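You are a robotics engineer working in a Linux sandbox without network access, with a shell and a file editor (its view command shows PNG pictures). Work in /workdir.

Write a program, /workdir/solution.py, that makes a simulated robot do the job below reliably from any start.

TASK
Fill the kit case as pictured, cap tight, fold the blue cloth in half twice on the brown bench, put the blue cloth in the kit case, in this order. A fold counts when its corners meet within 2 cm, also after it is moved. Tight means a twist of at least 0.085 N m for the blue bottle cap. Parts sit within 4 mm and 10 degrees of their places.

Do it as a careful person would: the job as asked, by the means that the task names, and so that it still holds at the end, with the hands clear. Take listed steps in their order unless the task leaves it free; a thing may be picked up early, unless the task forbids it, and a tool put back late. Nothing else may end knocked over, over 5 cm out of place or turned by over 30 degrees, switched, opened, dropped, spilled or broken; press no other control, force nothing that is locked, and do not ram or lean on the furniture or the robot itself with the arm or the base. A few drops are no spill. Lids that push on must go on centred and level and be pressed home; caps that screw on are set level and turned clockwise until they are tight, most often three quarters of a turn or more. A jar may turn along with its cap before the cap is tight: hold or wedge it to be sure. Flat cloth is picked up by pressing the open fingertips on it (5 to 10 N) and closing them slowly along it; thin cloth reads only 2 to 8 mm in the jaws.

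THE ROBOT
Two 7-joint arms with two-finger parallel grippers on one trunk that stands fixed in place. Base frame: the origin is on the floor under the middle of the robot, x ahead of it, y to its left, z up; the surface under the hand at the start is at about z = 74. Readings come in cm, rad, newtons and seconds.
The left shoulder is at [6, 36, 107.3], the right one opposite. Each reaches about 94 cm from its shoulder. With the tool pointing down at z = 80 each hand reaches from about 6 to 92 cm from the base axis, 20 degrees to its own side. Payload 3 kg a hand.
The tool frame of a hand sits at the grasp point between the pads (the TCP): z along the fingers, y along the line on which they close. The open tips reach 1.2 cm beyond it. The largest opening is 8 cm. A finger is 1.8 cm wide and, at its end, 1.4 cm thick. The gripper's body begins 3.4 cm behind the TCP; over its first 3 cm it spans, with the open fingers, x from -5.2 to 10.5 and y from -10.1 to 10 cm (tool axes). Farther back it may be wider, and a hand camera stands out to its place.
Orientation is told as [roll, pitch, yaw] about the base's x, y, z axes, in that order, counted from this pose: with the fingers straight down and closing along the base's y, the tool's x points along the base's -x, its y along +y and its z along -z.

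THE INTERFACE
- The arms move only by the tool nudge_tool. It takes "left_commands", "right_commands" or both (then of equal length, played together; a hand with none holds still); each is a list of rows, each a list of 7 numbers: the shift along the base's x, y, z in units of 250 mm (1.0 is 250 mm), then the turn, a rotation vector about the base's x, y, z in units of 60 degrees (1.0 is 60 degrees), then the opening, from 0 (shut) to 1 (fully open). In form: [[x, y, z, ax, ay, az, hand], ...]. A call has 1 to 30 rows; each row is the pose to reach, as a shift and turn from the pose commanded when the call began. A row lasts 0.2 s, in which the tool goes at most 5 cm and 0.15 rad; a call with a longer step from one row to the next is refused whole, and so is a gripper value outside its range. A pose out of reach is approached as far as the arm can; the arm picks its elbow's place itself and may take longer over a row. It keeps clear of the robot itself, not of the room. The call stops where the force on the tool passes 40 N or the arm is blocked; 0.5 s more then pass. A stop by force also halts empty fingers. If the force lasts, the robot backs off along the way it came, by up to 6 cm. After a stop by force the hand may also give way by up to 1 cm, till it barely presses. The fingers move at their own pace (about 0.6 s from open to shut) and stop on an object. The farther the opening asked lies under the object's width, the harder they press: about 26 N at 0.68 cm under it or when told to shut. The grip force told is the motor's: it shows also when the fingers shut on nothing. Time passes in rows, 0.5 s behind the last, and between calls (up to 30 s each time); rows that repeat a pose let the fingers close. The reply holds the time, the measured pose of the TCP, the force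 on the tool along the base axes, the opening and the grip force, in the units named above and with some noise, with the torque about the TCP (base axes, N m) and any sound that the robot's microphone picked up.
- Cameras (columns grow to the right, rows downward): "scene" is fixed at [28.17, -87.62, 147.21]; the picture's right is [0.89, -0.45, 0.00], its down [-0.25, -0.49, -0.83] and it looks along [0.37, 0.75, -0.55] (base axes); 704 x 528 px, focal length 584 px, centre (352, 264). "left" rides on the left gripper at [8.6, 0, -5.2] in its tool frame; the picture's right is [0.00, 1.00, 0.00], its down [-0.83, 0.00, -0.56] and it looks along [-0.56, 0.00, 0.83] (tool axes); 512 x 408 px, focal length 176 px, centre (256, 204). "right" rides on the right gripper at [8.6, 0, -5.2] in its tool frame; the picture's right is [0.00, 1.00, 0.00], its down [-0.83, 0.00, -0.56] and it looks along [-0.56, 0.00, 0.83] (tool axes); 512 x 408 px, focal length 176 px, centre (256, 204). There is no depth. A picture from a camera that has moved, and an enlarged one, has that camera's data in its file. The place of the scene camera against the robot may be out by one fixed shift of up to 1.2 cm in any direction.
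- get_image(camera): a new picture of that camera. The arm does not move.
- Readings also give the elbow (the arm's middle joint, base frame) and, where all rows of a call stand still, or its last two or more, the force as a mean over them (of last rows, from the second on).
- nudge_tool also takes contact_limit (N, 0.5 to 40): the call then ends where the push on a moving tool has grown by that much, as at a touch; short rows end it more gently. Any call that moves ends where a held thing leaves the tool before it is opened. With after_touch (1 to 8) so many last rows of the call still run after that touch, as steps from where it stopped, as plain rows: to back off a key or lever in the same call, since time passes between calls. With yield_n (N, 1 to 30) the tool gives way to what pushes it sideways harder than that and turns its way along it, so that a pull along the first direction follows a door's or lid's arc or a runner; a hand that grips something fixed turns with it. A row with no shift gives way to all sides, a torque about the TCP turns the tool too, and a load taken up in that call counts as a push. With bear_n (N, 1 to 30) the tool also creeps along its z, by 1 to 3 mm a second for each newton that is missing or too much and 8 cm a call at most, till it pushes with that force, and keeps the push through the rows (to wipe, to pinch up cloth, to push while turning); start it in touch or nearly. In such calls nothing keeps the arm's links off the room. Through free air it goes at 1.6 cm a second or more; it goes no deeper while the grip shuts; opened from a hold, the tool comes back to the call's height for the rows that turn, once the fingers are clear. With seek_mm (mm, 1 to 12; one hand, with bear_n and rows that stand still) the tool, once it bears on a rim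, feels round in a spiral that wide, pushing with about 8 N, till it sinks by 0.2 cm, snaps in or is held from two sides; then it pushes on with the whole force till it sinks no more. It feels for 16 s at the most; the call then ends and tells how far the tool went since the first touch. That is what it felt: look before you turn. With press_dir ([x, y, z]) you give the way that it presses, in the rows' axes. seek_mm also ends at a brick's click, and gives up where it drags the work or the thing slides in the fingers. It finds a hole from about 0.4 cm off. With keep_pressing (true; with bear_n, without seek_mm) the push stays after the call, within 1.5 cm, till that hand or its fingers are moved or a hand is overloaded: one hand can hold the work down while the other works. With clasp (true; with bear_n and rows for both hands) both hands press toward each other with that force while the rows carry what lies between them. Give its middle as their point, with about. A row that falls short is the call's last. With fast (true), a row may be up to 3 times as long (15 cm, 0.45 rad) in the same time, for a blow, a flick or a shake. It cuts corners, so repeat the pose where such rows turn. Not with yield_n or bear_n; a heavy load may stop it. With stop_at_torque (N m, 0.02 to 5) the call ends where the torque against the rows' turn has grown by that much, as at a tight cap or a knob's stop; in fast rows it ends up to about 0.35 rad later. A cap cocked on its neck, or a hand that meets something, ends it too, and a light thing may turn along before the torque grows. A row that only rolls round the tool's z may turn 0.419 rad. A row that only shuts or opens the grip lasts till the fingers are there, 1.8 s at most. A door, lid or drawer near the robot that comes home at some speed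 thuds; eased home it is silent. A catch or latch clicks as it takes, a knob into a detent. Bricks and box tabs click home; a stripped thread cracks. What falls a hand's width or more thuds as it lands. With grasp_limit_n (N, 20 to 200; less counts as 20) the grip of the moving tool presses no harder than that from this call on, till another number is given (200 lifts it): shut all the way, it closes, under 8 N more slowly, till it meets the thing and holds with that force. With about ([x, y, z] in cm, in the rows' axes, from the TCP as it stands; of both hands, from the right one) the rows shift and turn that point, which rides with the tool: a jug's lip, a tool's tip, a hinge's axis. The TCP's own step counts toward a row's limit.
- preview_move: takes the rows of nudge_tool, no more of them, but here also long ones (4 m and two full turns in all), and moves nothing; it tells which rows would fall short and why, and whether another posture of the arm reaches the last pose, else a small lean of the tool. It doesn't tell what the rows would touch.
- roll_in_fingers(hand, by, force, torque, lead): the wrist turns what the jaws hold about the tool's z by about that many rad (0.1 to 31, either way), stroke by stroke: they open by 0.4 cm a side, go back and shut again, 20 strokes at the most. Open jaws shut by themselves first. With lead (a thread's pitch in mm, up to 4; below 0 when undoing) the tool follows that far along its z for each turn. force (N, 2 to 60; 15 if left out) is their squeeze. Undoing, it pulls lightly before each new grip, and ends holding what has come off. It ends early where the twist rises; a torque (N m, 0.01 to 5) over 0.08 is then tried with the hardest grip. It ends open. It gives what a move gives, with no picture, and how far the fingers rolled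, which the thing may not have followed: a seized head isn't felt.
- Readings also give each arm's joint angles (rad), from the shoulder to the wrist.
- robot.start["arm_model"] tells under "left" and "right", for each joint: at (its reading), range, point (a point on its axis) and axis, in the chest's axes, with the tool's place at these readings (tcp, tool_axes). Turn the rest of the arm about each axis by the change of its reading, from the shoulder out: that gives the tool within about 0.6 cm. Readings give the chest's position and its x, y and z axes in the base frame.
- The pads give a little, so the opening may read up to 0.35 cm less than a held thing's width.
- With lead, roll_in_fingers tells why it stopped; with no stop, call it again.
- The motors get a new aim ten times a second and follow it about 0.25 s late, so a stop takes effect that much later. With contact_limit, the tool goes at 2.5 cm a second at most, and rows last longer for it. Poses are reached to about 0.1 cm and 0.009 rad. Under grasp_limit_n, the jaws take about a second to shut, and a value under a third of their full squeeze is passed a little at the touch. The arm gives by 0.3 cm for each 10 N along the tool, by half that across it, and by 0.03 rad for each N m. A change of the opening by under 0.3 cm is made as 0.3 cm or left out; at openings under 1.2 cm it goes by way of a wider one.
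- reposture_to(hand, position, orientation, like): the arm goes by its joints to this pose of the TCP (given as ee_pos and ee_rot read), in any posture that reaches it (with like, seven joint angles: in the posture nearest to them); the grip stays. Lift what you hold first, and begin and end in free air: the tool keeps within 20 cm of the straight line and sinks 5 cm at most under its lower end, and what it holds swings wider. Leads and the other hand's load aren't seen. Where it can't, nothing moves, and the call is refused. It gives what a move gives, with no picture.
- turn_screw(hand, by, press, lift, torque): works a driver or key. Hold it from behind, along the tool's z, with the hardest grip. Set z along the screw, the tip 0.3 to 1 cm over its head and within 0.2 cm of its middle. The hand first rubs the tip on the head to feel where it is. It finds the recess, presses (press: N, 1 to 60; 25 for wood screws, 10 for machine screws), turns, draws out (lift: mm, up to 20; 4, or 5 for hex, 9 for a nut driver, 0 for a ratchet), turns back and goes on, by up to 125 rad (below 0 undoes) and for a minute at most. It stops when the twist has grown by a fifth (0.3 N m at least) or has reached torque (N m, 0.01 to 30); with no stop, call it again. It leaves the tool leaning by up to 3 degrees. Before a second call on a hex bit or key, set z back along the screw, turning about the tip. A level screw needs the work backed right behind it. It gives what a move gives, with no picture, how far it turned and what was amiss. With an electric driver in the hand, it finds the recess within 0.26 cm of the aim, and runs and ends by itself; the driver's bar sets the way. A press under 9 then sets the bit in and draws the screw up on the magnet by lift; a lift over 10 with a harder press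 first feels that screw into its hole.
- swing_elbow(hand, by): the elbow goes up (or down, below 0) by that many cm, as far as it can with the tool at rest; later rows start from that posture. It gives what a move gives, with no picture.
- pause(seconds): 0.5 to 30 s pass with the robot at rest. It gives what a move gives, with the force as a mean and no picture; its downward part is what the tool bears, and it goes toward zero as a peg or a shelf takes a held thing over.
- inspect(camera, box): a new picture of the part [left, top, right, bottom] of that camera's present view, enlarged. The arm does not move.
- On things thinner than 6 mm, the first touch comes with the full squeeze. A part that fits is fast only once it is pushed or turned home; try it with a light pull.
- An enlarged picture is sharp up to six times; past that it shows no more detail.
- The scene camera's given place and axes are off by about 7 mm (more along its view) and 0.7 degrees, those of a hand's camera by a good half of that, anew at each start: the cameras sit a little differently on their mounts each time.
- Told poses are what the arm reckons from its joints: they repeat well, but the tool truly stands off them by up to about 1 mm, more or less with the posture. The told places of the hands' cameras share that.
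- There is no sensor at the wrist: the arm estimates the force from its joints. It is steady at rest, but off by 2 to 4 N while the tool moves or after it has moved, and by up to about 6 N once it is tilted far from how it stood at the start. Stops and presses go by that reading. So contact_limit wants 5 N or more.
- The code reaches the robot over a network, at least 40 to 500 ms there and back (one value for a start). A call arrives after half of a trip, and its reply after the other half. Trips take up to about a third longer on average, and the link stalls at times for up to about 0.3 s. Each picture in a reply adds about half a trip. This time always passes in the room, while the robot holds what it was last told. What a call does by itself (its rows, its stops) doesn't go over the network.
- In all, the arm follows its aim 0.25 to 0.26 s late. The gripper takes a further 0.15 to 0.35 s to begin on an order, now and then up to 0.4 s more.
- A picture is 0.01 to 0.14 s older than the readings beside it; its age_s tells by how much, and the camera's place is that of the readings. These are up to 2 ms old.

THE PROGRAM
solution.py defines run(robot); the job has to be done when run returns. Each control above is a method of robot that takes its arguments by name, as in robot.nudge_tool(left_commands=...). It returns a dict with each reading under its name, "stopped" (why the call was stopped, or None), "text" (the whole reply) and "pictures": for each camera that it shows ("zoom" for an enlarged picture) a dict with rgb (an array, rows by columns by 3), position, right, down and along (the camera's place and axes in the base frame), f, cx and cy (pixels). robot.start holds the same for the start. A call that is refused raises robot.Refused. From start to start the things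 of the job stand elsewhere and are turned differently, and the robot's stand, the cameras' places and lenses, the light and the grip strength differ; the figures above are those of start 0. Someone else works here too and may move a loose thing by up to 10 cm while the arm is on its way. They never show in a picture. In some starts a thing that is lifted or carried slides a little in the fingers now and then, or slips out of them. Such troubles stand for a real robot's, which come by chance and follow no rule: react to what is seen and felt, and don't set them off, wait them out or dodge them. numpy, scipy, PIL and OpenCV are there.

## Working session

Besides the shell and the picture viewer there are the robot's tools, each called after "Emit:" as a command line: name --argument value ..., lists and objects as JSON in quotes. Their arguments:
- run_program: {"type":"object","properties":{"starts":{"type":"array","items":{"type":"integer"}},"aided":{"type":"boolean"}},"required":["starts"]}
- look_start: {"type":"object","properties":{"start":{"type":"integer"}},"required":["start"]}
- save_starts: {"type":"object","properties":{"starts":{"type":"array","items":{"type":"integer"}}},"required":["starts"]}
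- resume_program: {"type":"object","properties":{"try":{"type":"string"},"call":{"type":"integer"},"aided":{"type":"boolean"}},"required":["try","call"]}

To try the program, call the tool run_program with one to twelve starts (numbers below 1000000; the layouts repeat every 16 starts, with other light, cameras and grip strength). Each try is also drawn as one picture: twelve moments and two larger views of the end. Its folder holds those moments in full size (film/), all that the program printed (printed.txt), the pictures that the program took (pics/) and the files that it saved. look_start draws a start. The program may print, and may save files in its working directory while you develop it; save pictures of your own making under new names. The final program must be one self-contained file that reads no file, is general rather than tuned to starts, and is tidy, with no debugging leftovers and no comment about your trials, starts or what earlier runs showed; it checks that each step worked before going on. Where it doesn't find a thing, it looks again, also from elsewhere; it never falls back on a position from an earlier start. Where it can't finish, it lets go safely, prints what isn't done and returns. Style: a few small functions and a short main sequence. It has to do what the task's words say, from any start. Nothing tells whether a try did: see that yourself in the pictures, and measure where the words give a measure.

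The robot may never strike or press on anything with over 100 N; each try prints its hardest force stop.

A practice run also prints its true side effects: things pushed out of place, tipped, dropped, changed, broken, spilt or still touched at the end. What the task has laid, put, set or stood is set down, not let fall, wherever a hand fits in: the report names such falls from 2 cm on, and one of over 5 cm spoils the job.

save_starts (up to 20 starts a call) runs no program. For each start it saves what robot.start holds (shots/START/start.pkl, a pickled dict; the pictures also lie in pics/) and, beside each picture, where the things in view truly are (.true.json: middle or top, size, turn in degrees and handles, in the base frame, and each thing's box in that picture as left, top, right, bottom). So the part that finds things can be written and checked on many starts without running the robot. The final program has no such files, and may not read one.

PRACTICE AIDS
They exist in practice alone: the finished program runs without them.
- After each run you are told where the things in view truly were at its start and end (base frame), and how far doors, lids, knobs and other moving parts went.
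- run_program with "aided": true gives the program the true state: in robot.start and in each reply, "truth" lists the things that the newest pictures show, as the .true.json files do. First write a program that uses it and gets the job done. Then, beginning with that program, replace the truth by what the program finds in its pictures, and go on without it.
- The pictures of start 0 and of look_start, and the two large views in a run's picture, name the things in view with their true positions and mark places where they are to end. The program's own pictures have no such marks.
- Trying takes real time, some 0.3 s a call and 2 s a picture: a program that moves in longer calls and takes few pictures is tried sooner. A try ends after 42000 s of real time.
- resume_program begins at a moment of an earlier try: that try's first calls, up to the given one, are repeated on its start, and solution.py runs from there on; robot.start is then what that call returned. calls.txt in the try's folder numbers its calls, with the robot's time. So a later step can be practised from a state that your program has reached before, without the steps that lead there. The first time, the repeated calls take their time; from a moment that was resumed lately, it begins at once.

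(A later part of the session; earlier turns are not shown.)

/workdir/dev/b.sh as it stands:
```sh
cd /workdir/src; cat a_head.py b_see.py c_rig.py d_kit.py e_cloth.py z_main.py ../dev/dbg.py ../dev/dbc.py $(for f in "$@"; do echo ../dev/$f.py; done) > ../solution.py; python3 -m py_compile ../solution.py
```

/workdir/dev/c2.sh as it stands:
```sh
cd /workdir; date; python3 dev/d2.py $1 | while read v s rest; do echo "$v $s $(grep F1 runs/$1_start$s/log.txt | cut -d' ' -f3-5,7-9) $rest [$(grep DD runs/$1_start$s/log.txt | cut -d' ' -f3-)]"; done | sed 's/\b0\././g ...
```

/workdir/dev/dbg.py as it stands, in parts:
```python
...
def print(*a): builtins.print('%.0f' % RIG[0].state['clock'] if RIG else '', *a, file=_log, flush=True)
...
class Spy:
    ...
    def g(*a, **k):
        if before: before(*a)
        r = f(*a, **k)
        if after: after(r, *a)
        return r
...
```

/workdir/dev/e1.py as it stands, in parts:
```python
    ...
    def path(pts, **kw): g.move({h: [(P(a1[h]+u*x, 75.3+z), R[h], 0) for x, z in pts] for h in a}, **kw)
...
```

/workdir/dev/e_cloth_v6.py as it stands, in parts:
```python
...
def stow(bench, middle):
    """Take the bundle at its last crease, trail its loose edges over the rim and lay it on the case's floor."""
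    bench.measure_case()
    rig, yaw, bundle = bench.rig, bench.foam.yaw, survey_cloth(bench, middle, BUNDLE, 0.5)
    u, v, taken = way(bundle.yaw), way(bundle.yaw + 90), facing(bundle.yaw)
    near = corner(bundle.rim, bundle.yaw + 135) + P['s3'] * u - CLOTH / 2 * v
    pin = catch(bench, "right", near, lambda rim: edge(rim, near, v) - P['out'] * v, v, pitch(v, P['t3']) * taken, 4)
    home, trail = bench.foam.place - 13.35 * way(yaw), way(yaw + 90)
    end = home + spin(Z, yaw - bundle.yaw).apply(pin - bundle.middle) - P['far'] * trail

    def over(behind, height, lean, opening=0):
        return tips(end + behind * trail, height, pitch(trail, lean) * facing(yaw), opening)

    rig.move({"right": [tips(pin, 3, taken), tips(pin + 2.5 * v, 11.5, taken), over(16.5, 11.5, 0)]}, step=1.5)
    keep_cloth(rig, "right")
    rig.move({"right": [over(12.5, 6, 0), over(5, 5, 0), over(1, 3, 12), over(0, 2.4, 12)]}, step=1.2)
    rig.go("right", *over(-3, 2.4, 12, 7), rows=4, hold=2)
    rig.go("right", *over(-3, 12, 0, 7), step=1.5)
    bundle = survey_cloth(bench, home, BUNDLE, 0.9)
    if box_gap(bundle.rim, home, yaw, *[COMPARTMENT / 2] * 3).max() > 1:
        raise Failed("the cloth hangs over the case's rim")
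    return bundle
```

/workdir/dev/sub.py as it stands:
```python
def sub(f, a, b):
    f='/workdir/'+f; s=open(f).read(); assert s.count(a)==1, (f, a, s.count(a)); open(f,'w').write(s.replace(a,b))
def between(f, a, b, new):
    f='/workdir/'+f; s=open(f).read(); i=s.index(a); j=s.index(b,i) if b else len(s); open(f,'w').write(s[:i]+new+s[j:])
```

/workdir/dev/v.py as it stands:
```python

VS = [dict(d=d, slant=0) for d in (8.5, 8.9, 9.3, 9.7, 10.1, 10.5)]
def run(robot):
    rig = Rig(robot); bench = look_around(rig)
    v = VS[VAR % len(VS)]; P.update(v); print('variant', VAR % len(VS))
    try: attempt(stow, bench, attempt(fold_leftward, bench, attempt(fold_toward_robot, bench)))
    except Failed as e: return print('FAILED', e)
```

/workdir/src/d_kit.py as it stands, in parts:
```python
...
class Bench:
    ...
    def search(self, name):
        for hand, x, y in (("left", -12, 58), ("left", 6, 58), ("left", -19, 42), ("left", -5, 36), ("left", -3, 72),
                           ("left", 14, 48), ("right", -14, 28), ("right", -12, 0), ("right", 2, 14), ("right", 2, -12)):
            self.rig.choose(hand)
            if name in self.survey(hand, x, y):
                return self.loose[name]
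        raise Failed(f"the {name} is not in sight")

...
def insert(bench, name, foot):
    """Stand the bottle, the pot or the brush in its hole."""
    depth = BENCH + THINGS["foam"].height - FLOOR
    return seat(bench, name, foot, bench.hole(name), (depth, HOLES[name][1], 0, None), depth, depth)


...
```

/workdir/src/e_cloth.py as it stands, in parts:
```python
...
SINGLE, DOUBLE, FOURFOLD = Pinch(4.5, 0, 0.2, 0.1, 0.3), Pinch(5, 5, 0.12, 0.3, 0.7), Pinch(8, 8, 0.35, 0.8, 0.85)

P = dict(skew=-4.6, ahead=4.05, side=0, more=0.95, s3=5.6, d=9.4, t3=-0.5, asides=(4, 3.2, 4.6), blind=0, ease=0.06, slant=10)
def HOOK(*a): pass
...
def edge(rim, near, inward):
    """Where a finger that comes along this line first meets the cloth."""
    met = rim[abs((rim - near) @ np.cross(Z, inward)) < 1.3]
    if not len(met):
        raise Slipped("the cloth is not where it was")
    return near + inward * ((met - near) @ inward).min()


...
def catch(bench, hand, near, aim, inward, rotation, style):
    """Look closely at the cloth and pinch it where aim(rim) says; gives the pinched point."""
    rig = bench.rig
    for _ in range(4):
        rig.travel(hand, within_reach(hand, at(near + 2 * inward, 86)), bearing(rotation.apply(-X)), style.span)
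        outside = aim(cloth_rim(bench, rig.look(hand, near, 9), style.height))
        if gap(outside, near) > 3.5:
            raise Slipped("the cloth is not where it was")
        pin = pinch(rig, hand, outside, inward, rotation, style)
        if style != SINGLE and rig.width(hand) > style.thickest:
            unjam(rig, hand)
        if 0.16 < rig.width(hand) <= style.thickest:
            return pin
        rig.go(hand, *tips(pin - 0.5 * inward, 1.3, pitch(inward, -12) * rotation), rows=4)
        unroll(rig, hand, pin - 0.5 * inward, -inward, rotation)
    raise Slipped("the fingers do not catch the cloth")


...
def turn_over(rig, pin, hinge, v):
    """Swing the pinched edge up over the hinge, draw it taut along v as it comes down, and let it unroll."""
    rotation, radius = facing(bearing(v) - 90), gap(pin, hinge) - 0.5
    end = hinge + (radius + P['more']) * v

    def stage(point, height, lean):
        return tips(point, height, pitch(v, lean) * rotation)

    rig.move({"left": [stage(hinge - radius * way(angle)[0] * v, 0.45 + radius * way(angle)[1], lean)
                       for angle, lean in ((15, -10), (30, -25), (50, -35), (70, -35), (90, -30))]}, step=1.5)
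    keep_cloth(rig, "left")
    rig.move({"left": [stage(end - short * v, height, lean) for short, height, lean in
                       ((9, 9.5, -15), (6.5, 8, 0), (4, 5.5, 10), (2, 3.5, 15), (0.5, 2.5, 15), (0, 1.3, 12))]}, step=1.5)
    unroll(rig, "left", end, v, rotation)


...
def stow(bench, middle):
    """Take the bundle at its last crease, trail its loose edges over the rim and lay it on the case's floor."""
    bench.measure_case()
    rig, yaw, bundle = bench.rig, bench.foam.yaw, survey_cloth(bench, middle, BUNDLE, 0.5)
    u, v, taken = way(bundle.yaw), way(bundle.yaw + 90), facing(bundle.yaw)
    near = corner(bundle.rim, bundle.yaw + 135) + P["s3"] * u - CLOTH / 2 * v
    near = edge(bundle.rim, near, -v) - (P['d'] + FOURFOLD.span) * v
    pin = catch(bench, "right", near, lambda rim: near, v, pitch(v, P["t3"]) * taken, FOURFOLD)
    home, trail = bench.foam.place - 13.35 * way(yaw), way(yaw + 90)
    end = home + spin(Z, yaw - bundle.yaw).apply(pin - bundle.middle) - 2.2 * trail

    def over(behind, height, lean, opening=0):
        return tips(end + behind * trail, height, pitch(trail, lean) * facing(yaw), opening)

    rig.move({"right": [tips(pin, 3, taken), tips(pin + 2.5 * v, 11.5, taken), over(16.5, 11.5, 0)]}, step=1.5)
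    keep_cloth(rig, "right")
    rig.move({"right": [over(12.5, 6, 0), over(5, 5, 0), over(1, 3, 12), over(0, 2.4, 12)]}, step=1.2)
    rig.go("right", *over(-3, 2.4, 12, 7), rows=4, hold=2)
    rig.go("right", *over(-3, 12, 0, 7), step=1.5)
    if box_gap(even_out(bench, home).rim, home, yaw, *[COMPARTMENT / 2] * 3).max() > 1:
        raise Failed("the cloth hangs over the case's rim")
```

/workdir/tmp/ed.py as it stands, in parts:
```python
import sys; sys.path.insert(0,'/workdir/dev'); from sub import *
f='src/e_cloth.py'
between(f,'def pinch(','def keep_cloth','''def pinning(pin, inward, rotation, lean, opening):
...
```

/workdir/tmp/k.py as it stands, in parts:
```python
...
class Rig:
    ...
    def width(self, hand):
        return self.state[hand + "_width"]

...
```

```bash
cd /workdir; cat > dev/st.py <<'E'
import sys,glob,re,numpy as np
def P(l):
    m=re.search(r' x (.*) y (.*) z (.*) top (\S+) .*SP (\S+)',l); return [np.array(g.split(),float) for g in m.groups()]
rows=[]
for run in range(int(sys.argv[1]),int(sys.argv[2])+1):
  for d in glob.glob(f'/workdir/runs/{run}_*'):
    try: L=open(d+'/log.txt').read().split('\n')
    except: continue
    k=[i for i,l in enumerate(L) if 'f1err' in l]; B=[i for i,l in enumerate(L) if 'fold2' in l and ' SP ' in l]
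    if not k or not B: continue
    sh=[l.split()[-1] for l in L[k[0]:B[0]] if '  shut' in l]
    if not sh: continue
    b=P(L[B[-1]]); size=re.search(r'\[(.*)\]',L[B[-1]]).group(1)
    rows.append((b[1][1], run, d.split('start')[1], ' '.join(sh), b[0], b[1], b[4][0], size))
rows.sort(key=lambda r:r[0])
print(len(rows))
for r in rows[:4]+rows[-22:]: print(*r[1:])
print(np.histogram([r[0] for r in rows], np.arange(-1,2.5,0.2)+0.05)[0])
E
python3 dev/st.py 140 175
```

```text
138
148 141 0.94 u0.22 [0.4 6.9 2.8] [  0.3  -6.6 -12.1] 12.6 15.6 16. 
156 29 0.48 1.07 u0.89 0.96 u0.85 0.33 [-0.4  4.3  0.4] [-0.3 -2.  -4.7] 5.7 16.4 15. 
163 26 t1.5/0.16=0.43 [-0.1  0.4 -0.1] [ 0.1 -0.4 -1.2] 1.5 16.1 15.4
163 13 t1.6/0.16=0.46 [-0.2 -0.2  0.5] [ 0.5 -0.4 -1. ] 1.8 15.5 15.3
156 42 0.34 [-0.7 -0.2  0.2] [ 0.1  0.9 -0.1] 1.1 15.7 15.7
156 28 0.46 0.4 [-0.2  2.   0.7] [ 0.1  0.9 -1.1] 2.5 16.3 16.1
159 42 0.5 0.31 [-0.4  0.6 -0.4] [-0.3  0.9 -0.8] 2.0 15.9 16. 
144 100 0.38 [-0.2 -0.3 -0.2] [-0.1  1.   0.5] 1.4 15.9 16. 
144 106 0.59 [-0.8 -0.6 -0.4] [-0.1  1.   0.2] 1.4 16.  16.1
144 32 0.3 [-0.6 -0.3 -0.4] [-0.4  1.   0.2] 1.6 15.9 15.6
144 109 0.34 [-0.1  0.6 -0.2] [-0.3  1.   0.1] 1.7 16.3 15.8
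148 128 0.33 [-0.9 -0.8 -0.5] [-0.2  1.  -0.1] 1.6 15.4 15.8
144 67 0.45 [-1.5 -1.2 -0.6] [-0.2  1.1  0.3] 1.9 15.6 15.9
144 108 0.54 [-0.2 -0.2  0. ] [0.1 1.2 0.4] 1.4 15.9 15.9
149 148 0.38 [-0.5  0.4  0. ] [-0.2  1.2  0.3] 1.8 16.4 15.9
151 285 0.36 [-0.6  0.1 -0.4] [-0.4  1.2  0.5] 1.8 16.1 15.8
151 293 0.31 [-0.3  0.4 -0.1] [-0.1  1.2  0.4] 1.7 16.3 15.8
162 312 t1.4/0.13=0.47 [-0.2  0.3 -0.1] [-0.1  1.2  0.6] 1.6 16.3 15.8
162 303 t1.5/0.17=0.32 [-0.4  0.2 -0.3] [0.  1.2 0.3] 1.5 16.3 15.9
153 21 0.34 [-0.8 -0.3 -0.3] [-0.1  1.3  0.5] 1.6 16.  15.9
159 32 0.34 0.34 [-0.3  1.  -0.2] [-0.2  1.3 -0.5] 2.2 15.7 16.2
156 0 0.48 [-0.2  0.3 -0.2] [0.1 1.4 0.7] 1.6 16.3 16.1
144 53 0.34 [-0.6 -0.3 -0.1] [-0.3  1.5  0.7] 1.9 15.9 16.3
156 17 0.38 0.35 [-1.9  0.5 -0.7] [ 1.4  1.6 -2.3] 4.9 15.6 15.9
175 0 t1.2/0.13=0.38 [-0.8 -0.3 -0.5] [0.2 1.6 1.2] 1.7 15.9 16.3
151 287 0.4 [-3.7 -2.5 -3. ] [1.1 2.1 0.7] 3.9 15.7 15.4
[ 0  0  2 10 16 19 27 23 15 10  7  3  3  0  0  1  0]
```

```bash
cd /workdir; cp src/e_cloth.py dev/e_cloth_v10.py; python3 - <<'E'
import sys; sys.path.insert(0,'dev')
from sub import *
f='src/e_cloth.py'
sub(f,"s3=5.6, d=9.4,","s3=5.6, out=0.5,")
sub(f,"slant=10","slant=0")
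sub(f,"if 0.16 < rig.width(hand)","if 0.1 < rig.width(hand)")
sub(f,"end = hinge + (radius + P['more']) * v","end = hinge + (radius + P['more']) * v + P['side'] * np.cross(Z, v)")
sub(f,"""    near = edge(bundle.rim, near, -v) - (P['d'] + FOURFOLD.span) * v
    pin = catch(bench, "right", near, lambda rim: near, v,""","""    pin = catch(bench, "right", near, lambda rim: edge(rim, near, v) - P['out'] * v, v,""")
sub('dev/v.py',"[dict(d=d, slant=0) for d in (8.5, 8.9, 9.3, 9.7, 10.1, 10.5)]","[dict(side=s, out=o) for s in (0.5, 1.0, 1.5) for o in (0.3, 0.7)]")
E
sh dev/b.sh u v full
```

```text
(no output)
```

Emit:
run_program --starts '[1,10,16,28,36,45,49,58,64,76,84,93]' --aided true

```text
start 1: the program ran to its end; ended at 298 s after 145 calls; force stops 0; side effects: none; picture: runs/176_start1/film.png
truly, at the start (base frame, cm): silver dip bottle middle [55.4, 30.1, 77.6], turned 78.0 degrees; red polish pot middle [65.5, 22.0, 76.1], turned 85.0 degrees; round brush middle [71.9, 18.4, 79.2], turned 70.0 degrees; blue bottle cap middle [52.2, 22.5, 74.8], turned 43.0 degrees; white pot lid middle [76.3, 31.2, 74.5], turned -166.0 degrees; blue cloth middle [60.6, -1.2, 74.0], its own corners [[44.3, 13.9, 74.1], [45.5, -16.3, 74.1], [75.9, -15.7, 74.1], [74.7, 14.5, 74.1]], 100% lying open; brown bench top [79.0, -2.0, 74.0], turned -90.0 degrees; kit case top [61.0, -32.0, 74.4], turned -90.0 degrees; kit case middle [64.0, -32.0, 75.5], turned -90.0 degrees; brush block middle [71.9, 18.4, 75.2], turned -110.0 degrees
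truly, at the end (base frame, cm): silver dip bottle middle [55.4, 30.1, 77.6], turned 78.0 degrees; red polish pot middle [65.5, 22.0, 76.1], turned 85.0 degrees; round brush middle [71.9, 18.4, 79.2], turned 70.0 degrees; blue bottle cap middle [52.2, 22.5, 74.8], turned 43.0 degrees; white pot lid middle [76.3, 31.2, 74.5], turned -166.0 degrees; blue cloth middle [48.8, -4.4, 73.0], its own corners [[51.2, 6.9, 74.1], [47.4, -15.3, 63.7], [59.6, -20.2, 74.1], [61.5, 10.0, 74.1]], 69% lying open; brown bench top [79.0, -2.0, 74.0], turned -90.0 degrees; kit case top [61.0, -32.0, 74.4], turned -90.0 degrees; kit case middle [64.0, -32.0, 75.5], turned -90.0 degrees

start 10: the program ran to its end; ended at 319 s after 134 calls; force stops 0; side effects: none; picture: runs/176_start10/film.png
truly, at the start (base frame, cm): silver dip bottle middle [39.0, 36.8, 77.6], turned -144.0 degrees; red polish pot middle [48.9, 32.5, 76.1], turned -74.0 degrees; round brush middle [51.5, 39.3, 79.2], turned 96.0 degrees; blue bottle cap middle [42.9, 53.5, 74.8], turned 52.0 degrees; white pot lid middle [35.7, 28.7, 74.5], turned -115.0 degrees; blue cloth middle [53.0, 6.7, 74.0], its own corners [[36.9, 22.0, 74.1], [37.7, -8.2, 74.1], [68.1, -8.0, 74.1], [67.3, 22.2, 74.1]], 100% lying open; brown bench top [64.0, 8.0, 74.0], turned -90.0 degrees; kit case top [46.0, -22.0, 74.4], turned -90.0 degrees; brush block middle [51.5, 39.3, 75.2], turned -84.0 degrees; kit case middle [49.0, -22.0, 75.5], turned -90.0 degrees
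truly, at the end (base frame, cm): silver dip bottle middle [39.0, 36.8, 77.6], turned -144.0 degrees; red polish pot middle [48.9, 32.5, 76.1], turned -74.0 degrees; round brush middle [51.5, 39.3, 79.2], turned 96.0 degrees; blue bottle cap middle [42.9, 53.5, 74.8], turned 52.0 degrees; white pot lid middle [35.7, 28.7, 74.5], turned -115.0 degrees; blue cloth middle [45.7, -23.0, 75.0], its own corners [[38.4, -15.8, 74.5], [39.3, -15.7, 75.2], [37.7, -17.2, 74.9], [38.9, -15.9, 74.5]], 26% lying open; brown bench top [64.0, 8.0, 74.0], turned -90.0 degrees; kit case top [46.0, -22.0, 74.4], turned -90.0 degrees; kit case middle [49.0, -22.0, 75.5], turned -90.0 degrees; brush block middle [51.5, 39.3, 75.2], turned -84.0 degrees

start 16: the program ran to its end; ended at 264 s after 130 calls; force stops 0; side effects: none; picture: runs/176_start16/film.png
truly, at the start (base frame, cm): silver dip bottle middle [71.6, 45.4, 77.6], turned 162.0 degrees; red polish pot middle [42.6, 40.7, 76.1], turned 57.0 degrees; round brush middle [70.7, 36.8, 79.2], turned 89.0 degrees; blue bottle cap middle [42.3, 31.1, 74.8], turned 29.0 degrees; white pot lid middle [52.6, 33.1, 74.5], turned 79.0 degrees; blue cloth middle [51.8, 6.5, 74.0], its own corners [[35.5, 21.6, 74.1], [36.8, -8.7, 74.1], [67.1, -8.0, 74.1], [65.9, 22.2, 74.1]], 100% lying open; brown bench top [64.0, 8.0, 74.0], turned -90.0 degrees; kit case top [46.0, -22.0, 74.4], turned -90.0 degrees; care kit leaflet middle [84.4, -3.9, 87.3], turned -85.0 degrees; kit case middle [49.0, -22.0, 75.5], turned -90.0 degrees; brush block middle [70.7, 36.8, 75.2], turned -91.0 degrees
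truly, at the end (base frame, cm): silver dip bottle middle [71.6, 45.4, 77.6], turned 162.0 degrees; red polish pot middle [42.6, 40.7, 76.1], turned 57.0 degrees; round brush middle [70.7, 36.8, 79.2], turned 89.0 degrees; blue bottle cap middle [42.3, 31.1, 74.8], turned 29.0 degrees; white pot lid middle [52.6, 33.1, 74.5], turned 79.0 degrees; blue cloth middle [45.7, -22.7, 74.9], its own corners [[38.7, -15.2, 74.5], [39.1, -15.4, 75.2], [37.9, -16.7, 75.4], [39.2, -15.2, 74.5]], 27% lying open; brown bench top [64.0, 8.0, 74.0], turned -90.0 degrees; kit case top [46.0, -22.0, 74.4], turned -90.0 degrees; kit case middle [49.0, -22.0, 75.5], turned -90.0 degrees; care kit leaflet middle [84.4, -3.9, 87.3], turned -85.0 degrees; brush block middle [70.7, 36.8, 75.2], turned -91.0 degrees

start 28: the program ran to its end; ended at 264 s after 124 calls; force stops 0; side effects: none; picture: runs/176_start28/film.png
truly, at the start (base frame, cm): silver dip bottle middle [64.6, 27.8, 77.6], turned -18.0 degrees; red polish pot middle [48.7, 21.5, 76.1], turned 161.0 degrees; round brush middle [70.7, 20.5, 79.2], turned 67.0 degrees; blue bottle cap middle [58.5, 32.6, 74.8], turned -101.0 degrees; white pot lid middle [44.9, 28.4, 74.5], turned -148.0 degrees; blue cloth middle [49.7, -7.0, 74.0], its own corners [[31.3, 5.4, 74.1], [37.2, -24.3, 74.1], [67.1, -18.9, 74.1], [61.2, 10.8, 74.1]], 100% lying open; brown bench top [64.0, -7.0, 74.0], turned -90.0 degrees; kit case top [46.0, -37.0, 74.4], turned -90.0 degrees; care kit leaflet middle [84.4, -12.4, 87.3], turned -87.0 degrees; kit case middle [49.0, -37.0, 75.5], turned -90.0 degrees; brush block middle [70.7, 20.5, 75.2], turned -113.0 degrees
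truly, at the end (base frame, cm): silver dip bottle middle [64.6, 27.8, 77.6], turned -18.0 degrees; red polish pot middle [48.7, 21.5, 76.1], turned 161.0 degrees; round brush middle [70.7, 20.5, 79.2], turned 67.0 degrees; blue bottle cap middle [58.5, 32.6, 74.8], turned -101.0 degrees; white pot lid middle [44.9, 28.4, 74.5], turned -148.0 degrees; blue cloth middle [45.4, -37.2, 74.9], its own corners [[38.2, -29.4, 74.5], [38.9, -29.4, 75.5], [38.1, -31.2, 75.4], [39.4, -29.6, 74.5]], 26% lying open; brown bench top [64.0, -7.0, 74.0], turned -90.0 degrees; kit case top [46.0, -37.0, 74.4], turned -90.0 degrees; kit case middle [49.0, -37.0, 75.5], turned -90.0 degrees; care kit leaflet middle [84.4, -12.4, 87.3], turned -87.0 degrees

start 36: the program ran to its end; ended at 275 s after 139 calls; force stops 0; side effects: none; picture: runs/176_start36/film.png
truly, at the start (base frame, cm): silver dip bottle middle [42.5, 38.1, 77.6], turned -62.0 degrees; red polish pot middle [51.6, 26.2, 76.1], turned -141.0 degrees; round brush middle [58.8, 34.0, 79.2], turned 97.0 degrees; blue bottle cap middle [57.8, 27.0, 74.8], turned -94.0 degrees; white pot lid middle [41.2, 30.8, 74.5], turned 141.0 degrees; blue cloth middle [49.1, 2.2, 74.0], its own corners [[33.4, 17.9, 74.1], [33.5, -12.3, 74.1], [63.8, -12.9, 74.1], [63.8, 17.4, 74.1]], 100% lying open; brown bench top [64.0, 3.0, 74.0], turned -90.0 degrees; kit case top [46.0, -27.0, 74.4], turned -90.0 degrees; brush block middle [58.8, 34.0, 75.2], turned -83.0 degrees; kit case middle [49.0, -27.0, 75.5], turned -90.0 degrees; care kit leaflet middle [85.4, 14.3, 87.3], turned -95.0 degrees
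truly, at the end (base frame, cm): silver dip bottle middle [42.5, 38.1, 77.6], turned -62.0 degrees; red polish pot middle [51.6, 26.2, 76.1], turned -141.0 degrees; round brush middle [58.8, 34.0, 79.2], turned 97.0 degrees; blue bottle cap middle [57.8, 27.0, 74.8], turned -94.0 degrees; white pot lid middle [41.2, 30.8, 74.5], turned 141.0 degrees; blue cloth middle [45.8, -27.3, 74.9], its own corners [[38.5, -20.6, 74.5], [38.6, -20.4, 74.9], [37.8, -20.9, 74.9], [38.6, -20.5, 74.5]], 27% lying open; brown bench top [64.0, 3.0, 74.0], turned -90.0 degrees; kit case top [46.0, -27.0, 74.4], turned -90.0 degrees; kit case middle [49.0, -27.0, 75.5], turned -90.0 degrees; brush block middle [58.8, 34.0, 75.2], turned -83.0 degrees

start 45: the program ran to its end; ended at 283 s after 128 calls; force stops 0; side effects: none; picture: runs/176_start45/film.png
truly, at the start (base frame, cm): silver dip bottle middle [49.0, 33.4, 77.6], turned 43.0 degrees; red polish pot middle [53.9, 23.8, 76.1], turned -135.0 degrees; round brush middle [63.9, 19.2, 79.2], turned 95.0 degrees; blue bottle cap middle [47.2, 21.2, 74.8], turned 39.0 degrees; white pot lid middle [64.5, 34.8, 74.5], turned 169.0 degrees; blue cloth middle [57.0, -3.2, 74.0], its own corners [[39.2, 10.2, 74.1], [43.6, -19.8, 74.1], [73.7, -16.0, 74.1], [69.4, 13.9, 74.1]], 100% lying open; brown bench top [69.0, -2.0, 74.0], turned -90.0 degrees; kit case top [51.0, -32.0, 74.4], turned -90.0 degrees; brush block middle [63.9, 19.2, 75.2], turned -85.0 degrees; kit case middle [54.0, -32.0, 75.5], turned -90.0 degrees; care kit leaflet middle [88.5, 1.6, 87.3], turned -79.0 degrees
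truly, at the end (base frame, cm): silver dip bottle middle [49.0, 33.4, 77.6], turned 43.0 degrees; red polish pot middle [53.9, 23.8, 76.1], turned -135.0 degrees; round brush middle [63.9, 19.2, 79.2], turned 95.0 degrees; blue bottle cap middle [47.2, 21.2, 74.8], turned 39.0 degrees; white pot lid middle [64.5, 34.8, 74.5], turned 169.0 degrees; blue cloth middle [50.6, -33.5, 74.9], its own corners [[43.2, -26.6, 74.6], [43.2, -26.6, 75.2], [42.6, -27.3, 75.3], [43.4, -26.7, 74.5]], 26% lying open; brown bench top [69.0, -2.0, 74.0], turned -90.0 degrees; kit case top [51.0, -32.0, 74.4], turned -90.0 degrees; kit case middle [54.0, -32.0, 75.5], turned -90.0 degrees

start 49: the program ran to its end; ended at 262 s after 139 calls; force stops 0; side effects: none; picture: runs/176_start49/film.png
truly, at the start (base frame, cm): silver dip bottle middle [55.4, 30.1, 77.6], turned 78.0 degrees; red polish pot middle [65.5, 22.0, 76.1], turned 85.0 degrees; round brush middle [71.9, 18.4, 79.2], turned 70.0 degrees; blue bottle cap middle [52.2, 22.5, 74.8], turned 43.0 degrees; white pot lid middle [76.3, 31.2, 74.5], turned -166.0 degrees; blue cloth middle [60.6, -1.2, 74.0], its own corners [[44.3, 13.9, 74.1], [45.5, -16.3, 74.1], [75.9, -15.7, 74.1], [74.7, 14.5, 74.1]], 100% lying open; brown bench top [79.0, -2.0, 74.0], turned -90.0 degrees; kit case top [61.0, -32.0, 74.4], turned -90.0 degrees; kit case middle [64.0, -32.0, 75.5], turned -90.0 degrees; brush block middle [71.9, 18.4, 75.2], turned -110.0 degrees
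truly, at the end (base frame, cm): silver dip bottle middle [55.4, 30.1, 77.6], turned 78.0 degrees; red polish pot middle [65.5, 22.0, 76.1], turned 85.0 degrees; round brush middle [71.9, 18.4, 79.2], turned 70.0 degrees; blue bottle cap middle [52.2, 22.5, 74.8], turned 43.0 degrees; white pot lid middle [76.3, 31.2, 74.5], turned -166.0 degrees; blue cloth middle [60.9, -32.8, 74.9], its own corners [[53.9, -25.6, 74.6], [53.9, -25.7, 75.0], [53.0, -26.1, 75.3], [54.0, -25.9, 74.5]], 26% lying open; brown bench top [79.0, -2.0, 74.0], turned -90.0 degrees; kit case top [61.0, -32.0, 74.4], turned -90.0 degrees; kit case middle [64.0, -32.0, 75.5], turned -90.0 degrees

start 58: the program ran to its end; ended at 290 s after 137 calls; force stops 0; side effects: none; picture: runs/176_start58/film.png
truly, at the start (base frame, cm): silver dip bottle middle [39.0, 36.8, 77.6], turned -144.0 degrees; red polish pot middle [48.9, 32.5, 76.1], turned -74.0 degrees; round brush middle [51.5, 39.3, 79.2], turned 96.0 degrees; blue bottle cap middle [42.9, 53.5, 74.8], turned 52.0 degrees; white pot lid middle [35.7, 28.7, 74.5], turned -115.0 degrees; blue cloth middle [53.0, 6.7, 74.0], its own corners [[36.9, 22.0, 74.1], [37.7, -8.2, 74.1], [68.1, -8.0, 74.1], [67.3, 22.2, 74.1]], 100% lying open; brown bench top [64.0, 8.0, 74.0], turned -90.0 degrees; kit case top [46.0, -22.0, 74.4], turned -90.0 degrees; brush block middle [51.5, 39.3, 75.2], turned -84.0 degrees; kit case middle [49.0, -22.0, 75.5], turned -90.0 degrees; care kit leaflet middle [82.1, 19.6, 87.3], turned -103.0 degrees
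truly, at the end (base frame, cm): silver dip bottle middle [39.0, 36.8, 77.6], turned -144.0 degrees; red polish pot middle [48.9, 32.5, 76.1], turned -74.0 degrees; round brush middle [51.5, 39.3, 79.2], turned 96.0 degrees; blue bottle cap middle [42.9, 53.5, 74.8], turned 52.0 degrees; white pot lid middle [35.7, 28.7, 74.5], turned -115.0 degrees; blue cloth middle [45.3, -22.6, 75.0], its own corners [[38.0, -15.6, 74.5], [38.3, -15.6, 74.8], [37.4, -16.3, 74.9], [38.4, -15.8, 74.5]], 25% lying open; brown bench top [64.0, 8.0, 74.0], turned -90.0 degrees; kit case top [46.0, -22.0, 74.4], turned -90.0 degrees; kit case middle [49.0, -22.0, 75.5], turned -90.0 degrees; brush block middle [51.5, 39.3, 75.2], turned -84.0 degrees

start 64: the program ran to its end; ended at 260 s after 130 calls; force stops 0; side effects: none; picture: runs/176_start64/film.png
truly, at the start (base frame, cm): silver dip bottle middle [71.6, 45.4, 77.6], turned 162.0 degrees; red polish pot middle [42.6, 40.7, 76.1], turned 57.0 degrees; round brush middle [70.7, 36.8, 79.2], turned 89.0 degrees; blue bottle cap middle [42.3, 31.1, 74.8], turned 29.0 degrees; white pot lid middle [52.6, 33.1, 74.5], turned 79.0 degrees; blue cloth middle [51.8, 6.5, 74.0], its own corners [[35.5, 21.6, 74.1], [36.8, -8.7, 74.1], [67.1, -8.0, 74.1], [65.9, 22.2, 74.1]], 100% lying open; brown bench top [64.0, 8.0, 74.0], turned -90.0 degrees; kit case top [46.0, -22.0, 74.4], turned -90.0 degrees; kit case middle [49.0, -22.0, 75.5], turned -90.0 degrees; care kit leaflet middle [84.4, -3.9, 87.3], turned -85.0 degrees; brush block middle [70.7, 36.8, 75.2], turned -91.0 degrees
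truly, at the end (base frame, cm): silver dip bottle middle [71.6, 45.4, 77.6], turned 162.0 degrees; red polish pot middle [42.6, 40.7, 76.1], turned 57.0 degrees; round brush middle [70.7, 36.8, 79.2], turned 89.0 degrees; blue bottle cap middle [42.3, 31.1, 74.8], turned 29.0 degrees; white pot lid middle [52.6, 33.1, 74.5], turned 79.0 degrees; blue cloth middle [45.5, -21.7, 74.9], its own corners [[38.8, -14.5, 74.5], [38.4, -14.5, 74.6], [37.2, -15.3, 74.7], [38.9, -14.4, 74.5]], 27% lying open; brown bench top [64.0, 8.0, 74.0], turned -90.0 degrees; kit case top [46.0, -22.0, 74.4], turned -90.0 degrees; kit case middle [49.0, -22.0, 75.5], turned -90.0 degrees; care kit leaflet middle [84.4, -3.9, 87.3], turned -85.0 degrees; brush block middle [70.7, 36.8, 75.2], turned -91.0 degrees

start 76: the program ran to its end; ended at 262 s after 121 calls; force stops 0; side effects: none; picture: runs/176_start76/film.png
truly, at the start (base frame, cm): silver dip bottle middle [64.6, 27.9, 77.6], turned -18.0 degrees; red polish pot middle [48.7, 21.5, 76.1], turned 161.0 degrees; round brush middle [70.7, 20.5, 79.2], turned 67.0 degrees; blue bottle cap middle [58.5, 32.6, 74.8], turned -101.0 degrees; white pot lid middle [44.9, 28.4, 74.5], turned -148.0 degrees; blue cloth middle [49.7, -7.0, 74.0], its own corners [[31.3, 5.4, 74.1], [37.2, -24.3, 74.1], [67.1, -18.9, 74.1], [61.2, 10.8, 74.1]], 100% lying open; brown bench top [64.0, -7.0, 74.0], turned -90.0 degrees; kit case top [46.0, -37.0, 74.4], turned -90.0 degrees; care kit leaflet middle [84.4, -12.3, 87.3], turned -87.0 degrees; brush block middle [70.7, 20.5, 75.2], turned -113.0 degrees; kit case middle [49.0, -37.0, 75.5], turned -90.0 degrees
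truly, at the end (base frame, cm): silver dip bottle middle [64.6, 27.9, 77.6], turned -18.0 degrees; red polish pot middle [48.7, 21.5, 76.1], turned 161.0 degrees; round brush middle [70.7, 20.5, 79.2], turned 67.0 degrees; blue bottle cap middle [58.5, 32.6, 74.8], turned -101.0 degrees; white pot lid middle [44.9, 28.4, 74.5], turned -148.0 degrees; blue cloth middle [45.4, -37.2, 74.9], its own corners [[38.4, -30.4, 74.5], [37.9, -30.6, 75.0], [37.2, -31.0, 75.2], [38.7, -30.5, 74.5]], 27% lying open; brown bench top [64.0, -7.0, 74.0], turned -90.0 degrees; kit case top [46.0, -37.0, 74.4], turned -90.0 degrees; kit case middle [49.0, -37.0, 75.5], turned -90.0 degrees; care kit leaflet middle [84.4, -12.3, 87.3], turned -87.0 degrees

start 84: the program ran to its end; ended at 252 s after 129 calls; force stops 0; side effects: none; picture: runs/176_start84/film.png
truly, at the start (base frame, cm): silver dip bottle middle [42.5, 38.1, 77.6], turned -62.0 degrees; red polish pot middle [51.6, 26.2, 76.1], turned -141.0 degrees; round brush middle [58.8, 34.0, 79.2], turned 97.0 degrees; blue bottle cap middle [57.8, 27.0, 74.8], turned -94.0 degrees; white pot lid middle [41.2, 30.8, 74.5], turned 141.0 degrees; blue cloth middle [49.1, 2.2, 74.0], its own corners [[33.4, 17.9, 74.1], [33.5, -12.3, 74.1], [63.8, -12.9, 74.1], [63.8, 17.4, 74.1]], 100% lying open; brown bench top [64.0, 3.0, 74.0], turned -90.0 degrees; kit case top [46.0, -27.0, 74.4], turned -90.0 degrees; brush block middle [58.8, 34.0, 75.2], turned -83.0 degrees; kit case middle [49.0, -27.0, 75.5], turned -90.0 degrees
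truly, at the end (base frame, cm): silver dip bottle middle [42.5, 38.1, 77.6], turned -62.0 degrees; red polish pot middle [51.6, 26.2, 76.1], turned -141.0 degrees; round brush middle [58.8, 34.0, 79.2], turned 97.0 degrees; blue bottle cap middle [57.8, 27.0, 74.8], turned -94.0 degrees; white pot lid middle [41.2, 30.8, 74.5], turned 141.0 degrees; blue cloth middle [45.4, -27.8, 74.9], its own corners [[37.9, -21.2, 74.6], [37.7, -21.2, 75.0], [37.1, -21.8, 75.1], [38.3, -21.3, 74.5]], 26% lying open; brown bench top [64.0, 3.0, 74.0], turned -90.0 degrees; kit case top [46.0, -27.0, 74.4], turned -90.0 degrees; kit case middle [49.0, -27.0, 75.5], turned -90.0 degrees; brush block middle [58.8, 34.0, 75.2], turned -83.0 degrees

start 93: the program ran to its end; ended at 287 s after 129 calls; force stops 0; side effects: none; picture: runs/176_start93/film.png
truly, at the start (base frame, cm): silver dip bottle middle [49.0, 33.3, 77.6], turned 43.0 degrees; red polish pot middle [53.9, 23.8, 76.1], turned -135.0 degrees; round brush middle [63.9, 19.2, 79.2], turned 95.0 degrees; blue bottle cap middle [47.2, 21.2, 74.8], turned 39.0 degrees; white pot lid middle [64.6, 34.8, 74.5], turned 169.0 degrees; blue cloth middle [57.0, -3.2, 74.0], its own corners [[39.2, 10.1, 74.1], [43.6, -19.8, 74.1], [73.7, -16.0, 74.1], [69.4, 13.9, 74.1]], 100% lying open; brown bench top [69.0, -2.0, 74.0], turned -90.0 degrees; kit case top [51.0, -32.0, 74.4], turned -90.0 degrees; brush block middle [63.9, 19.2, 75.2], turned -85.0 degrees; kit case middle [54.0, -32.0, 75.5], turned -90.0 degrees
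truly, at the end (base frame, cm): silver dip bottle middle [49.0, 33.3, 77.6], turned 43.0 degrees; red polish pot middle [53.9, 23.8, 76.1], turned -135.0 degrees; round brush middle [63.9, 19.2, 79.2], turned 95.0 degrees; blue bottle cap middle [47.2, 21.2, 74.8], turned 39.0 degrees; white pot lid middle [64.6, 34.8, 74.5], turned 169.0 degrees; blue cloth middle [50.0, -32.1, 75.1], its own corners [[42.2, -25.4, 74.5], [42.0, -25.4, 74.9], [41.3, -26.7, 75.0], [45.8, -24.7, 74.5]], 27% lying open; brown bench top [69.0, -2.0, 74.0], turned -90.0 degrees; kit case top [51.0, -32.0, 74.4], turned -90.0 degrees; kit case middle [54.0, -32.0, 75.5], turned -90.0 degrees
```

```bash
cd /workdir; sh dev/c2.sh 176; echo; cat runs/176_start1/log.txt | cut -c1-170; cat runs/176_start93/log.txt | cut -c1-170 | head -14; cat dev/pp.py
```

```text
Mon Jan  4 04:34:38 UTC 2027
0 1  -- ['t0.3/.13=.23', 't0.3/.14=.0', 't0.4/.13=.0', 't0.2/.15=.19', 't0.0/.17=1.06', 't0.2/.16=.0', 't0.3/.14=.04'] []
0 10 L 5 -6 R 8 3 B -6 -2 -8|0 0 -10 =1.5 dP 0 1 5|1 2 2 C -5 5 -1|1 2 -10 =1.4 t1.4/.11=.34 t0.6/.25=.38 s1.3 1.1 1.1 > -5 5 -4|1 1 -8 =1.3 > -5 4 -10|1 1 -10 =1.8 > -5 4 -12|1 2 -13 =2.2 [73 73 73 63 > 82 82 84 75 > 86 87 88 78]
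1 16 L 8 -4 R 8 4 B -4 -5 -9|1 -4 -11 =1.6 dP -1 1 0|1 2 -2 C -5 -1 -4|0 -2 -13 =1.5 t1.3/.15=.53 t0.6/.15=.58 s1.2 .9 1.2 > -5 -1 -9|-1 -2 -11 =1.7 > -5 -1 -13|-1 -2 -15 =2.2 > -5 -1 -13|0 -2 -15 =2.2 [78 79 74 67 > 82 82 79 71 > 87 89 85 74]
1 28 L 1 -5 R 2 3 B -11 -9 -7|2 1 -8 =1.2 dP 0 1 1|0 1 -3 C -11 -3 -3|0 1 -14 =1.8 t1.3/.15=.33 t0.5/.22=.37 s1.6 1.8 1.8 > -12 -4 -12|2 2 -15 =2.2 > -11 -3 -12|2 2 -16 =2.2 > -12 -5 -13|2 2 -16 =2.2 [77 78 78 69 > 83 84 84 74 > 86 87 88 75]
2 36 L 5 -5 R 9 4 B -4 -11 -16|0 -3 -11 =2.1 dP -1 1 4|1 3 1 C -1 0 -6|-1 0 -13 =1.6 t1.4/.12=.38 t0.6/.27=.41 s1.4 .6 .5 > -1 0 -10|-1 0 -7 =1.4 > -1 0 -9|-1 0 -5 =1.1 > -1 0 -8|-1 1 -4 =1.0 [74 74 70 62 > 81 81 80 72 > 84 85 84 74]
2 45 L 4 -6 R 7 4 B -4 -11 -13|1 1 -7 =1.6 dP -1 2 1|0 2 -3 C -2 -1 -4|1 -1 -12 =1.4 t1.3/.09=.42 t0.7/.19=.35 s1.3 .6 .6 > -3 -2 -10|1 1 -6 =1.5 > -3 -2 -9|0 0 -6 =1.3 > -2 -2 -8|1 1 -6 =1.3 [71 72 72 64 > 79 81 83 72 > 84 85 87 74]
3 49 L 2 -4 R 8 4 B -2 -11 -14|-2 -3 -10 =1.9 dP -1 1 2|0 2 -2 C 0 0 -6|3 2 -10 =1.6 t1.4/.14=.41 t0.8/.29=.32 s1.2 1.0 .6 > 0 0 -12|3 2 -9 =1.9 > -1 -1 -11|3 2 -5 =1.5 > -1 -1 -10|3 2 -2 =1.3 [76 74 73 66 > 82 80 80 73 > 86 84 85 74]
3 58 L 4 -6 R 7 2 B -6 -12 -16|1 -2 -12 =2.2 dP -1 0 1|0 1 -1 C -4 -1 -4|1 0 -12 =1.4 t1.3/.12=.38 t0.7/.24=.34 s1.3 .9 .8 > -3 -1 -10|2 2 -8 =1.4 > -4 -2 -11|1 2 -7 =1.4 > -4 -1 -10|2 2 -5 =1.2 [77 78 75 65 > 81 82 79 71 > 87 88 86 74]
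4 64 L 2 -7 R 6 2 B 0 -14 -21|-8 -9 -16 =2.6 dP -2 -1 -1|4 5 -1 C 0 -4 -11|-1 -1 -14 =2.0 t1.3/.09=.5 t1.0/.24=.32 s1.3 1.3 .9 > -1 -6 -20|-1 -1 -17 =2.6 > -1 -6 -19|-1 0 -12 =2.3 > -1 -5 -17|-1 -1 -9 =1.9 [76 69 70 60 > 83 78 79 66 > 89 85 86 73]
4 76 L 5 -5 R 7 6 B -5 -20 -23|0 -8 -14 =2.7 dP -1 1 4|1 2 -1 C -2 -7 -10|1 -3 -14 =1.9 t1.6/.15=.48 t0.9/.25=.34 s1.4 .9 .4 > -2 -8 -16|1 -1 -11 =2.1 > -3 -8 -15|1 -1 -5 =1.7 [76 76 69 63 > 83 84 78 71 > 87 88 82 73]
5 84 L 4 -4 R 4 4 B -6 -18 -22|0 -7 -17 =2.8 dP -1 1 1|1 3 2 C -4 -6 -8|0 -3 -15 =1.8 t1.3/.16=.38 t0.5/.29=.34 s1.4 .8 .7 > -4 -6 -13|1 -1 -9 =1.8 > -4 -6 -12|1 0 -8 =1.6 > -4 -6 -12|1 1 -5 =1.4 [81 82 75 65 > 81 83 78 70 > 88 90 85 74]
5 93 L 5 -6 R 6 2 B -7 -20 -21|-1 -9 -17 =2.7 dP -2 0 0|2 5 2 C -33 -35 -36|-11 -12 -21 =4.2 t1.4/.14=.55 t0.5/.24=.55 s1.4 1.2 1.2 > -34 -36 -42|-9 -9 -21 =4.7 > -36 -38 -44|-9 -9 -21 =4.9 > -36 -38 -45|-7 -7 -20 =4.9 [80 79 72 64 > 86 85 82 73 > 91 92 88 77]
1 Trying again: the cloth does not lie flat.
1 Trying again: the cloth is not where it was.
1 FAILED the cloth does not lie as it should
runs/176_start1/log.txt:0
.23.0.0.19232   shut #103 right t0.0/0.17=1.06.0.04 .22.22 .21.21 .2.22 .23.23 .26.22 .2.23 .2.23 .22.22 .21.24 .24.21 .23.23 
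75 variant 0
105   shut #52 right t0.3/0.13=0.23
122   shut #59 left t0.3/0.14=0.0
143   shut #69 left t0.4/0.13=0.0
164   shut #79 left t0.2/0.15=0.19
194 Trying again: the cloth does not lie flat.
232   shut #103 right t0.0/0.17=1.06
254   shut #113 right t0.2/0.16=0.0
275   shut #123 right t0.3/0.14=0.04
279   #126 right hand out of reach, approached as far as the arm can: row 11 (row 11: joint 5, 6 at its end (1 is at the shoulder); short by 1.1 cm and 0.0 rad)
282   #127 right hand out of reach, approached as far as the arm can: row 1 (row 1: joint 5, 6 at its end (1 is at the shoulder); short by 1.1 cm and 0.017 rad)
283 Trying again: the cloth is not where it was.
285   #130 right hand out of reach, approached as far as the arm can: row 1 (row 1: joint 5, 6 at its end (1 is at the shoulder); short by 0.8 cm and 0.0 rad)
287   #132 right hand out of reach, approached as far as the arm can: row 1 (row 1: joint 5, 6 at its end (1 is at the shoulder); short by 1.1 cm and 0.017 rad)
288   #134 right hand out of reach, approached as far as the arm can: row 1 (row 1: joint 5, 6 at its end (1 is at the shoulder); short by 2.1 cm and 0.017 rad)
290   #136 right hand out of reach, approached as far as the arm can: row 1 (row 1: joint 5, 6 at its end (1 is at the shoulder); short by 1.7 cm and 0.0 rad)
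291   #138 right hand out of reach, approached as far as the arm can: row 1 (row 1: joint 5, 6 at its end (1 is at the shoulder); short by 1.1 cm and 0.017 rad)
293   #140 right hand out of reach, approached as far as the arm can: row 1 (row 1: joint 5, 6 at its end (1 is at the shoulder); short by 0.8 cm and 0.0 rad)
294   #142 right hand out of reach, approached as far as the arm can: row 2 (row 2: joint 5, 6 at its end (1 is at the shoulder); short by 2.8 cm and 0.14 rad)
296   #144 right hand out of reach, approached as far as the arm can: row 2 (row 2: joint 5, 6 at its end (1 is at the shoulder); short by 2.7 cm and 0.122 rad)
298 FAILED the cloth does not lie as it should
63 search #33 brush [-1.56 -0.09]
63 variant 5
90   shut #43 right t0.3/0.16=0.23
107   shut #50 left t0.7/0.15=0.23
119 LAY 14 -2 8 -1
143 f1err [ 0.5 -0.6  0.1] [0.6 0.2 0.1] [15.6 30.9]
143 F1 L 5 -6 1 R 6 2 1 size 15.6 drag 0 -1 half 12.6 laid 16 0 1 | 8 -2 1 seen -3 0 | -1 0 held -5 24 -12 | -5 -23 -11
170   shut #75 left t1.4/0.14=0.55
193 fold2 x -0.6 -2.0 -2.1  y -0.1 -0.9 -1.7  z 0.0 0.7 0.7 top 3.7 [16.6 15.9] SP 2.8
210 fold2 x -0.7 -2.0 -2.1  y -0.1 -0.9 -1.7  z 0.0 0.3 0.4 top 3.7 [16.6 15.9] SP 2.7
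227 DD 80 79 72 64 > 86 85 82 73 > 91 92 88 77
227 pinched x -0.9 -2.0 -2.1  y  0.1 -0.4 -1.5  z 0.0 0.8 1.0 top 4.5 None SP 2.8
227   shut #101 right t0.5/0.24=0.55
245 case  x -3.3 -3.5 -3.6  y -1.1 -1.2 -2.1  z -0.1 0.4 0.5 top 4.6 [16.2 14.7] SP 4.2
import sys,glob,cv2,numpy as np
W=int(sys.argv[1]); cols=1600//W; ims=[]
for a in sys.argv[2:]:
    r,k=a.split(':')
    d=glob.glob(f'/workdir/runs/{r.replace("_","_start")}')[0]
    for i in k.split(','):
        if i[0]=='f': f=sorted(glob.glob(d+'/film/*.png')+glob.glob(d+'/film/*.jpg'))[int(i[1:])]
        else:
            calls=[l.split() for l in open(d+'/calls.txt')]; n=sum(1 for c in calls if int(c[0])<=int(i) and c[-1] in('inspect','get_image'))
            f=[f for f in sorted(glob.glob(d+'/pics/*.png'),key=lambda f:int(f.split('/')[-1].split('_')[0])) if '/000_' not in f][n-1]
        im=cv2.resize(cv2.imread(f),(W,W*4//5),interpolation=cv2.INTER_AREA); cv2.putText(im,r+':'+i,(3,14),0,.5,(0,255,255),1); ims.append(im)
cols=min(cols,len(ims))
while len(ims)%cols: ims.append(ims[0]*0)
cv2.imwrite('/workdir/tmp/a.png',np.vstack([np.hstack(ims[i:i+cols]) for i in range(0,len(ims),cols)]))
```

```bash
cd /workdir; cat dev/ps.py; ls runs/176_start28/pics | grep png | tail -8 | tr '\n' ' '; python3 - <<'E'
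import glob,cv2,numpy as np
ims=[]
for s in (28,10,93):
    fs=sorted(glob.glob(f'/workdir/runs/176_start{s}/pics/*.png'),key=lambda f:int(f.split('/')[-1].split('_')[0]))
    for i in (-9,-4,-3,-1):
        ims.append(cv2.resize(cv2.imread(fs[i]),(400,320),interpolation=cv2.INTER_AREA))
cv2.imwrite('/workdir/tmp/a.png',np.vstack([np.hstack(ims[i:i+4]) for i in (0,4,8)]))
E
```

```text
import sys,glob,cv2,numpy as np
W=int(sys.argv[1]); cols=1600//W
fs=sorted(glob.glob(f'/workdir/runs/{sys.argv[2]}*/pics/*zoom.png'))
if len(sys.argv)>3: fs=[fs[int(i)] for i in sys.argv[3].split(',')]
ims=[cv2.resize(cv2.imread(f),(W,W*4//5),interpolation=cv2.INTER_AREA) for f in fs]
cols=min(cols,len(ims))
while len(ims)%cols: ims.append(ims[0]*0)
cv2.imwrite('/workdir/tmp/a.png',np.vstack([np.hstack(ims[i:i+cols]) for i in range(0,len(ims),cols)]))
118_zoom.png 122_zoom.png 125_zoom.png 127_zoom.png 134_zoom.png 141_zoom.png 148_zoom.png 155_zoom.png 
```

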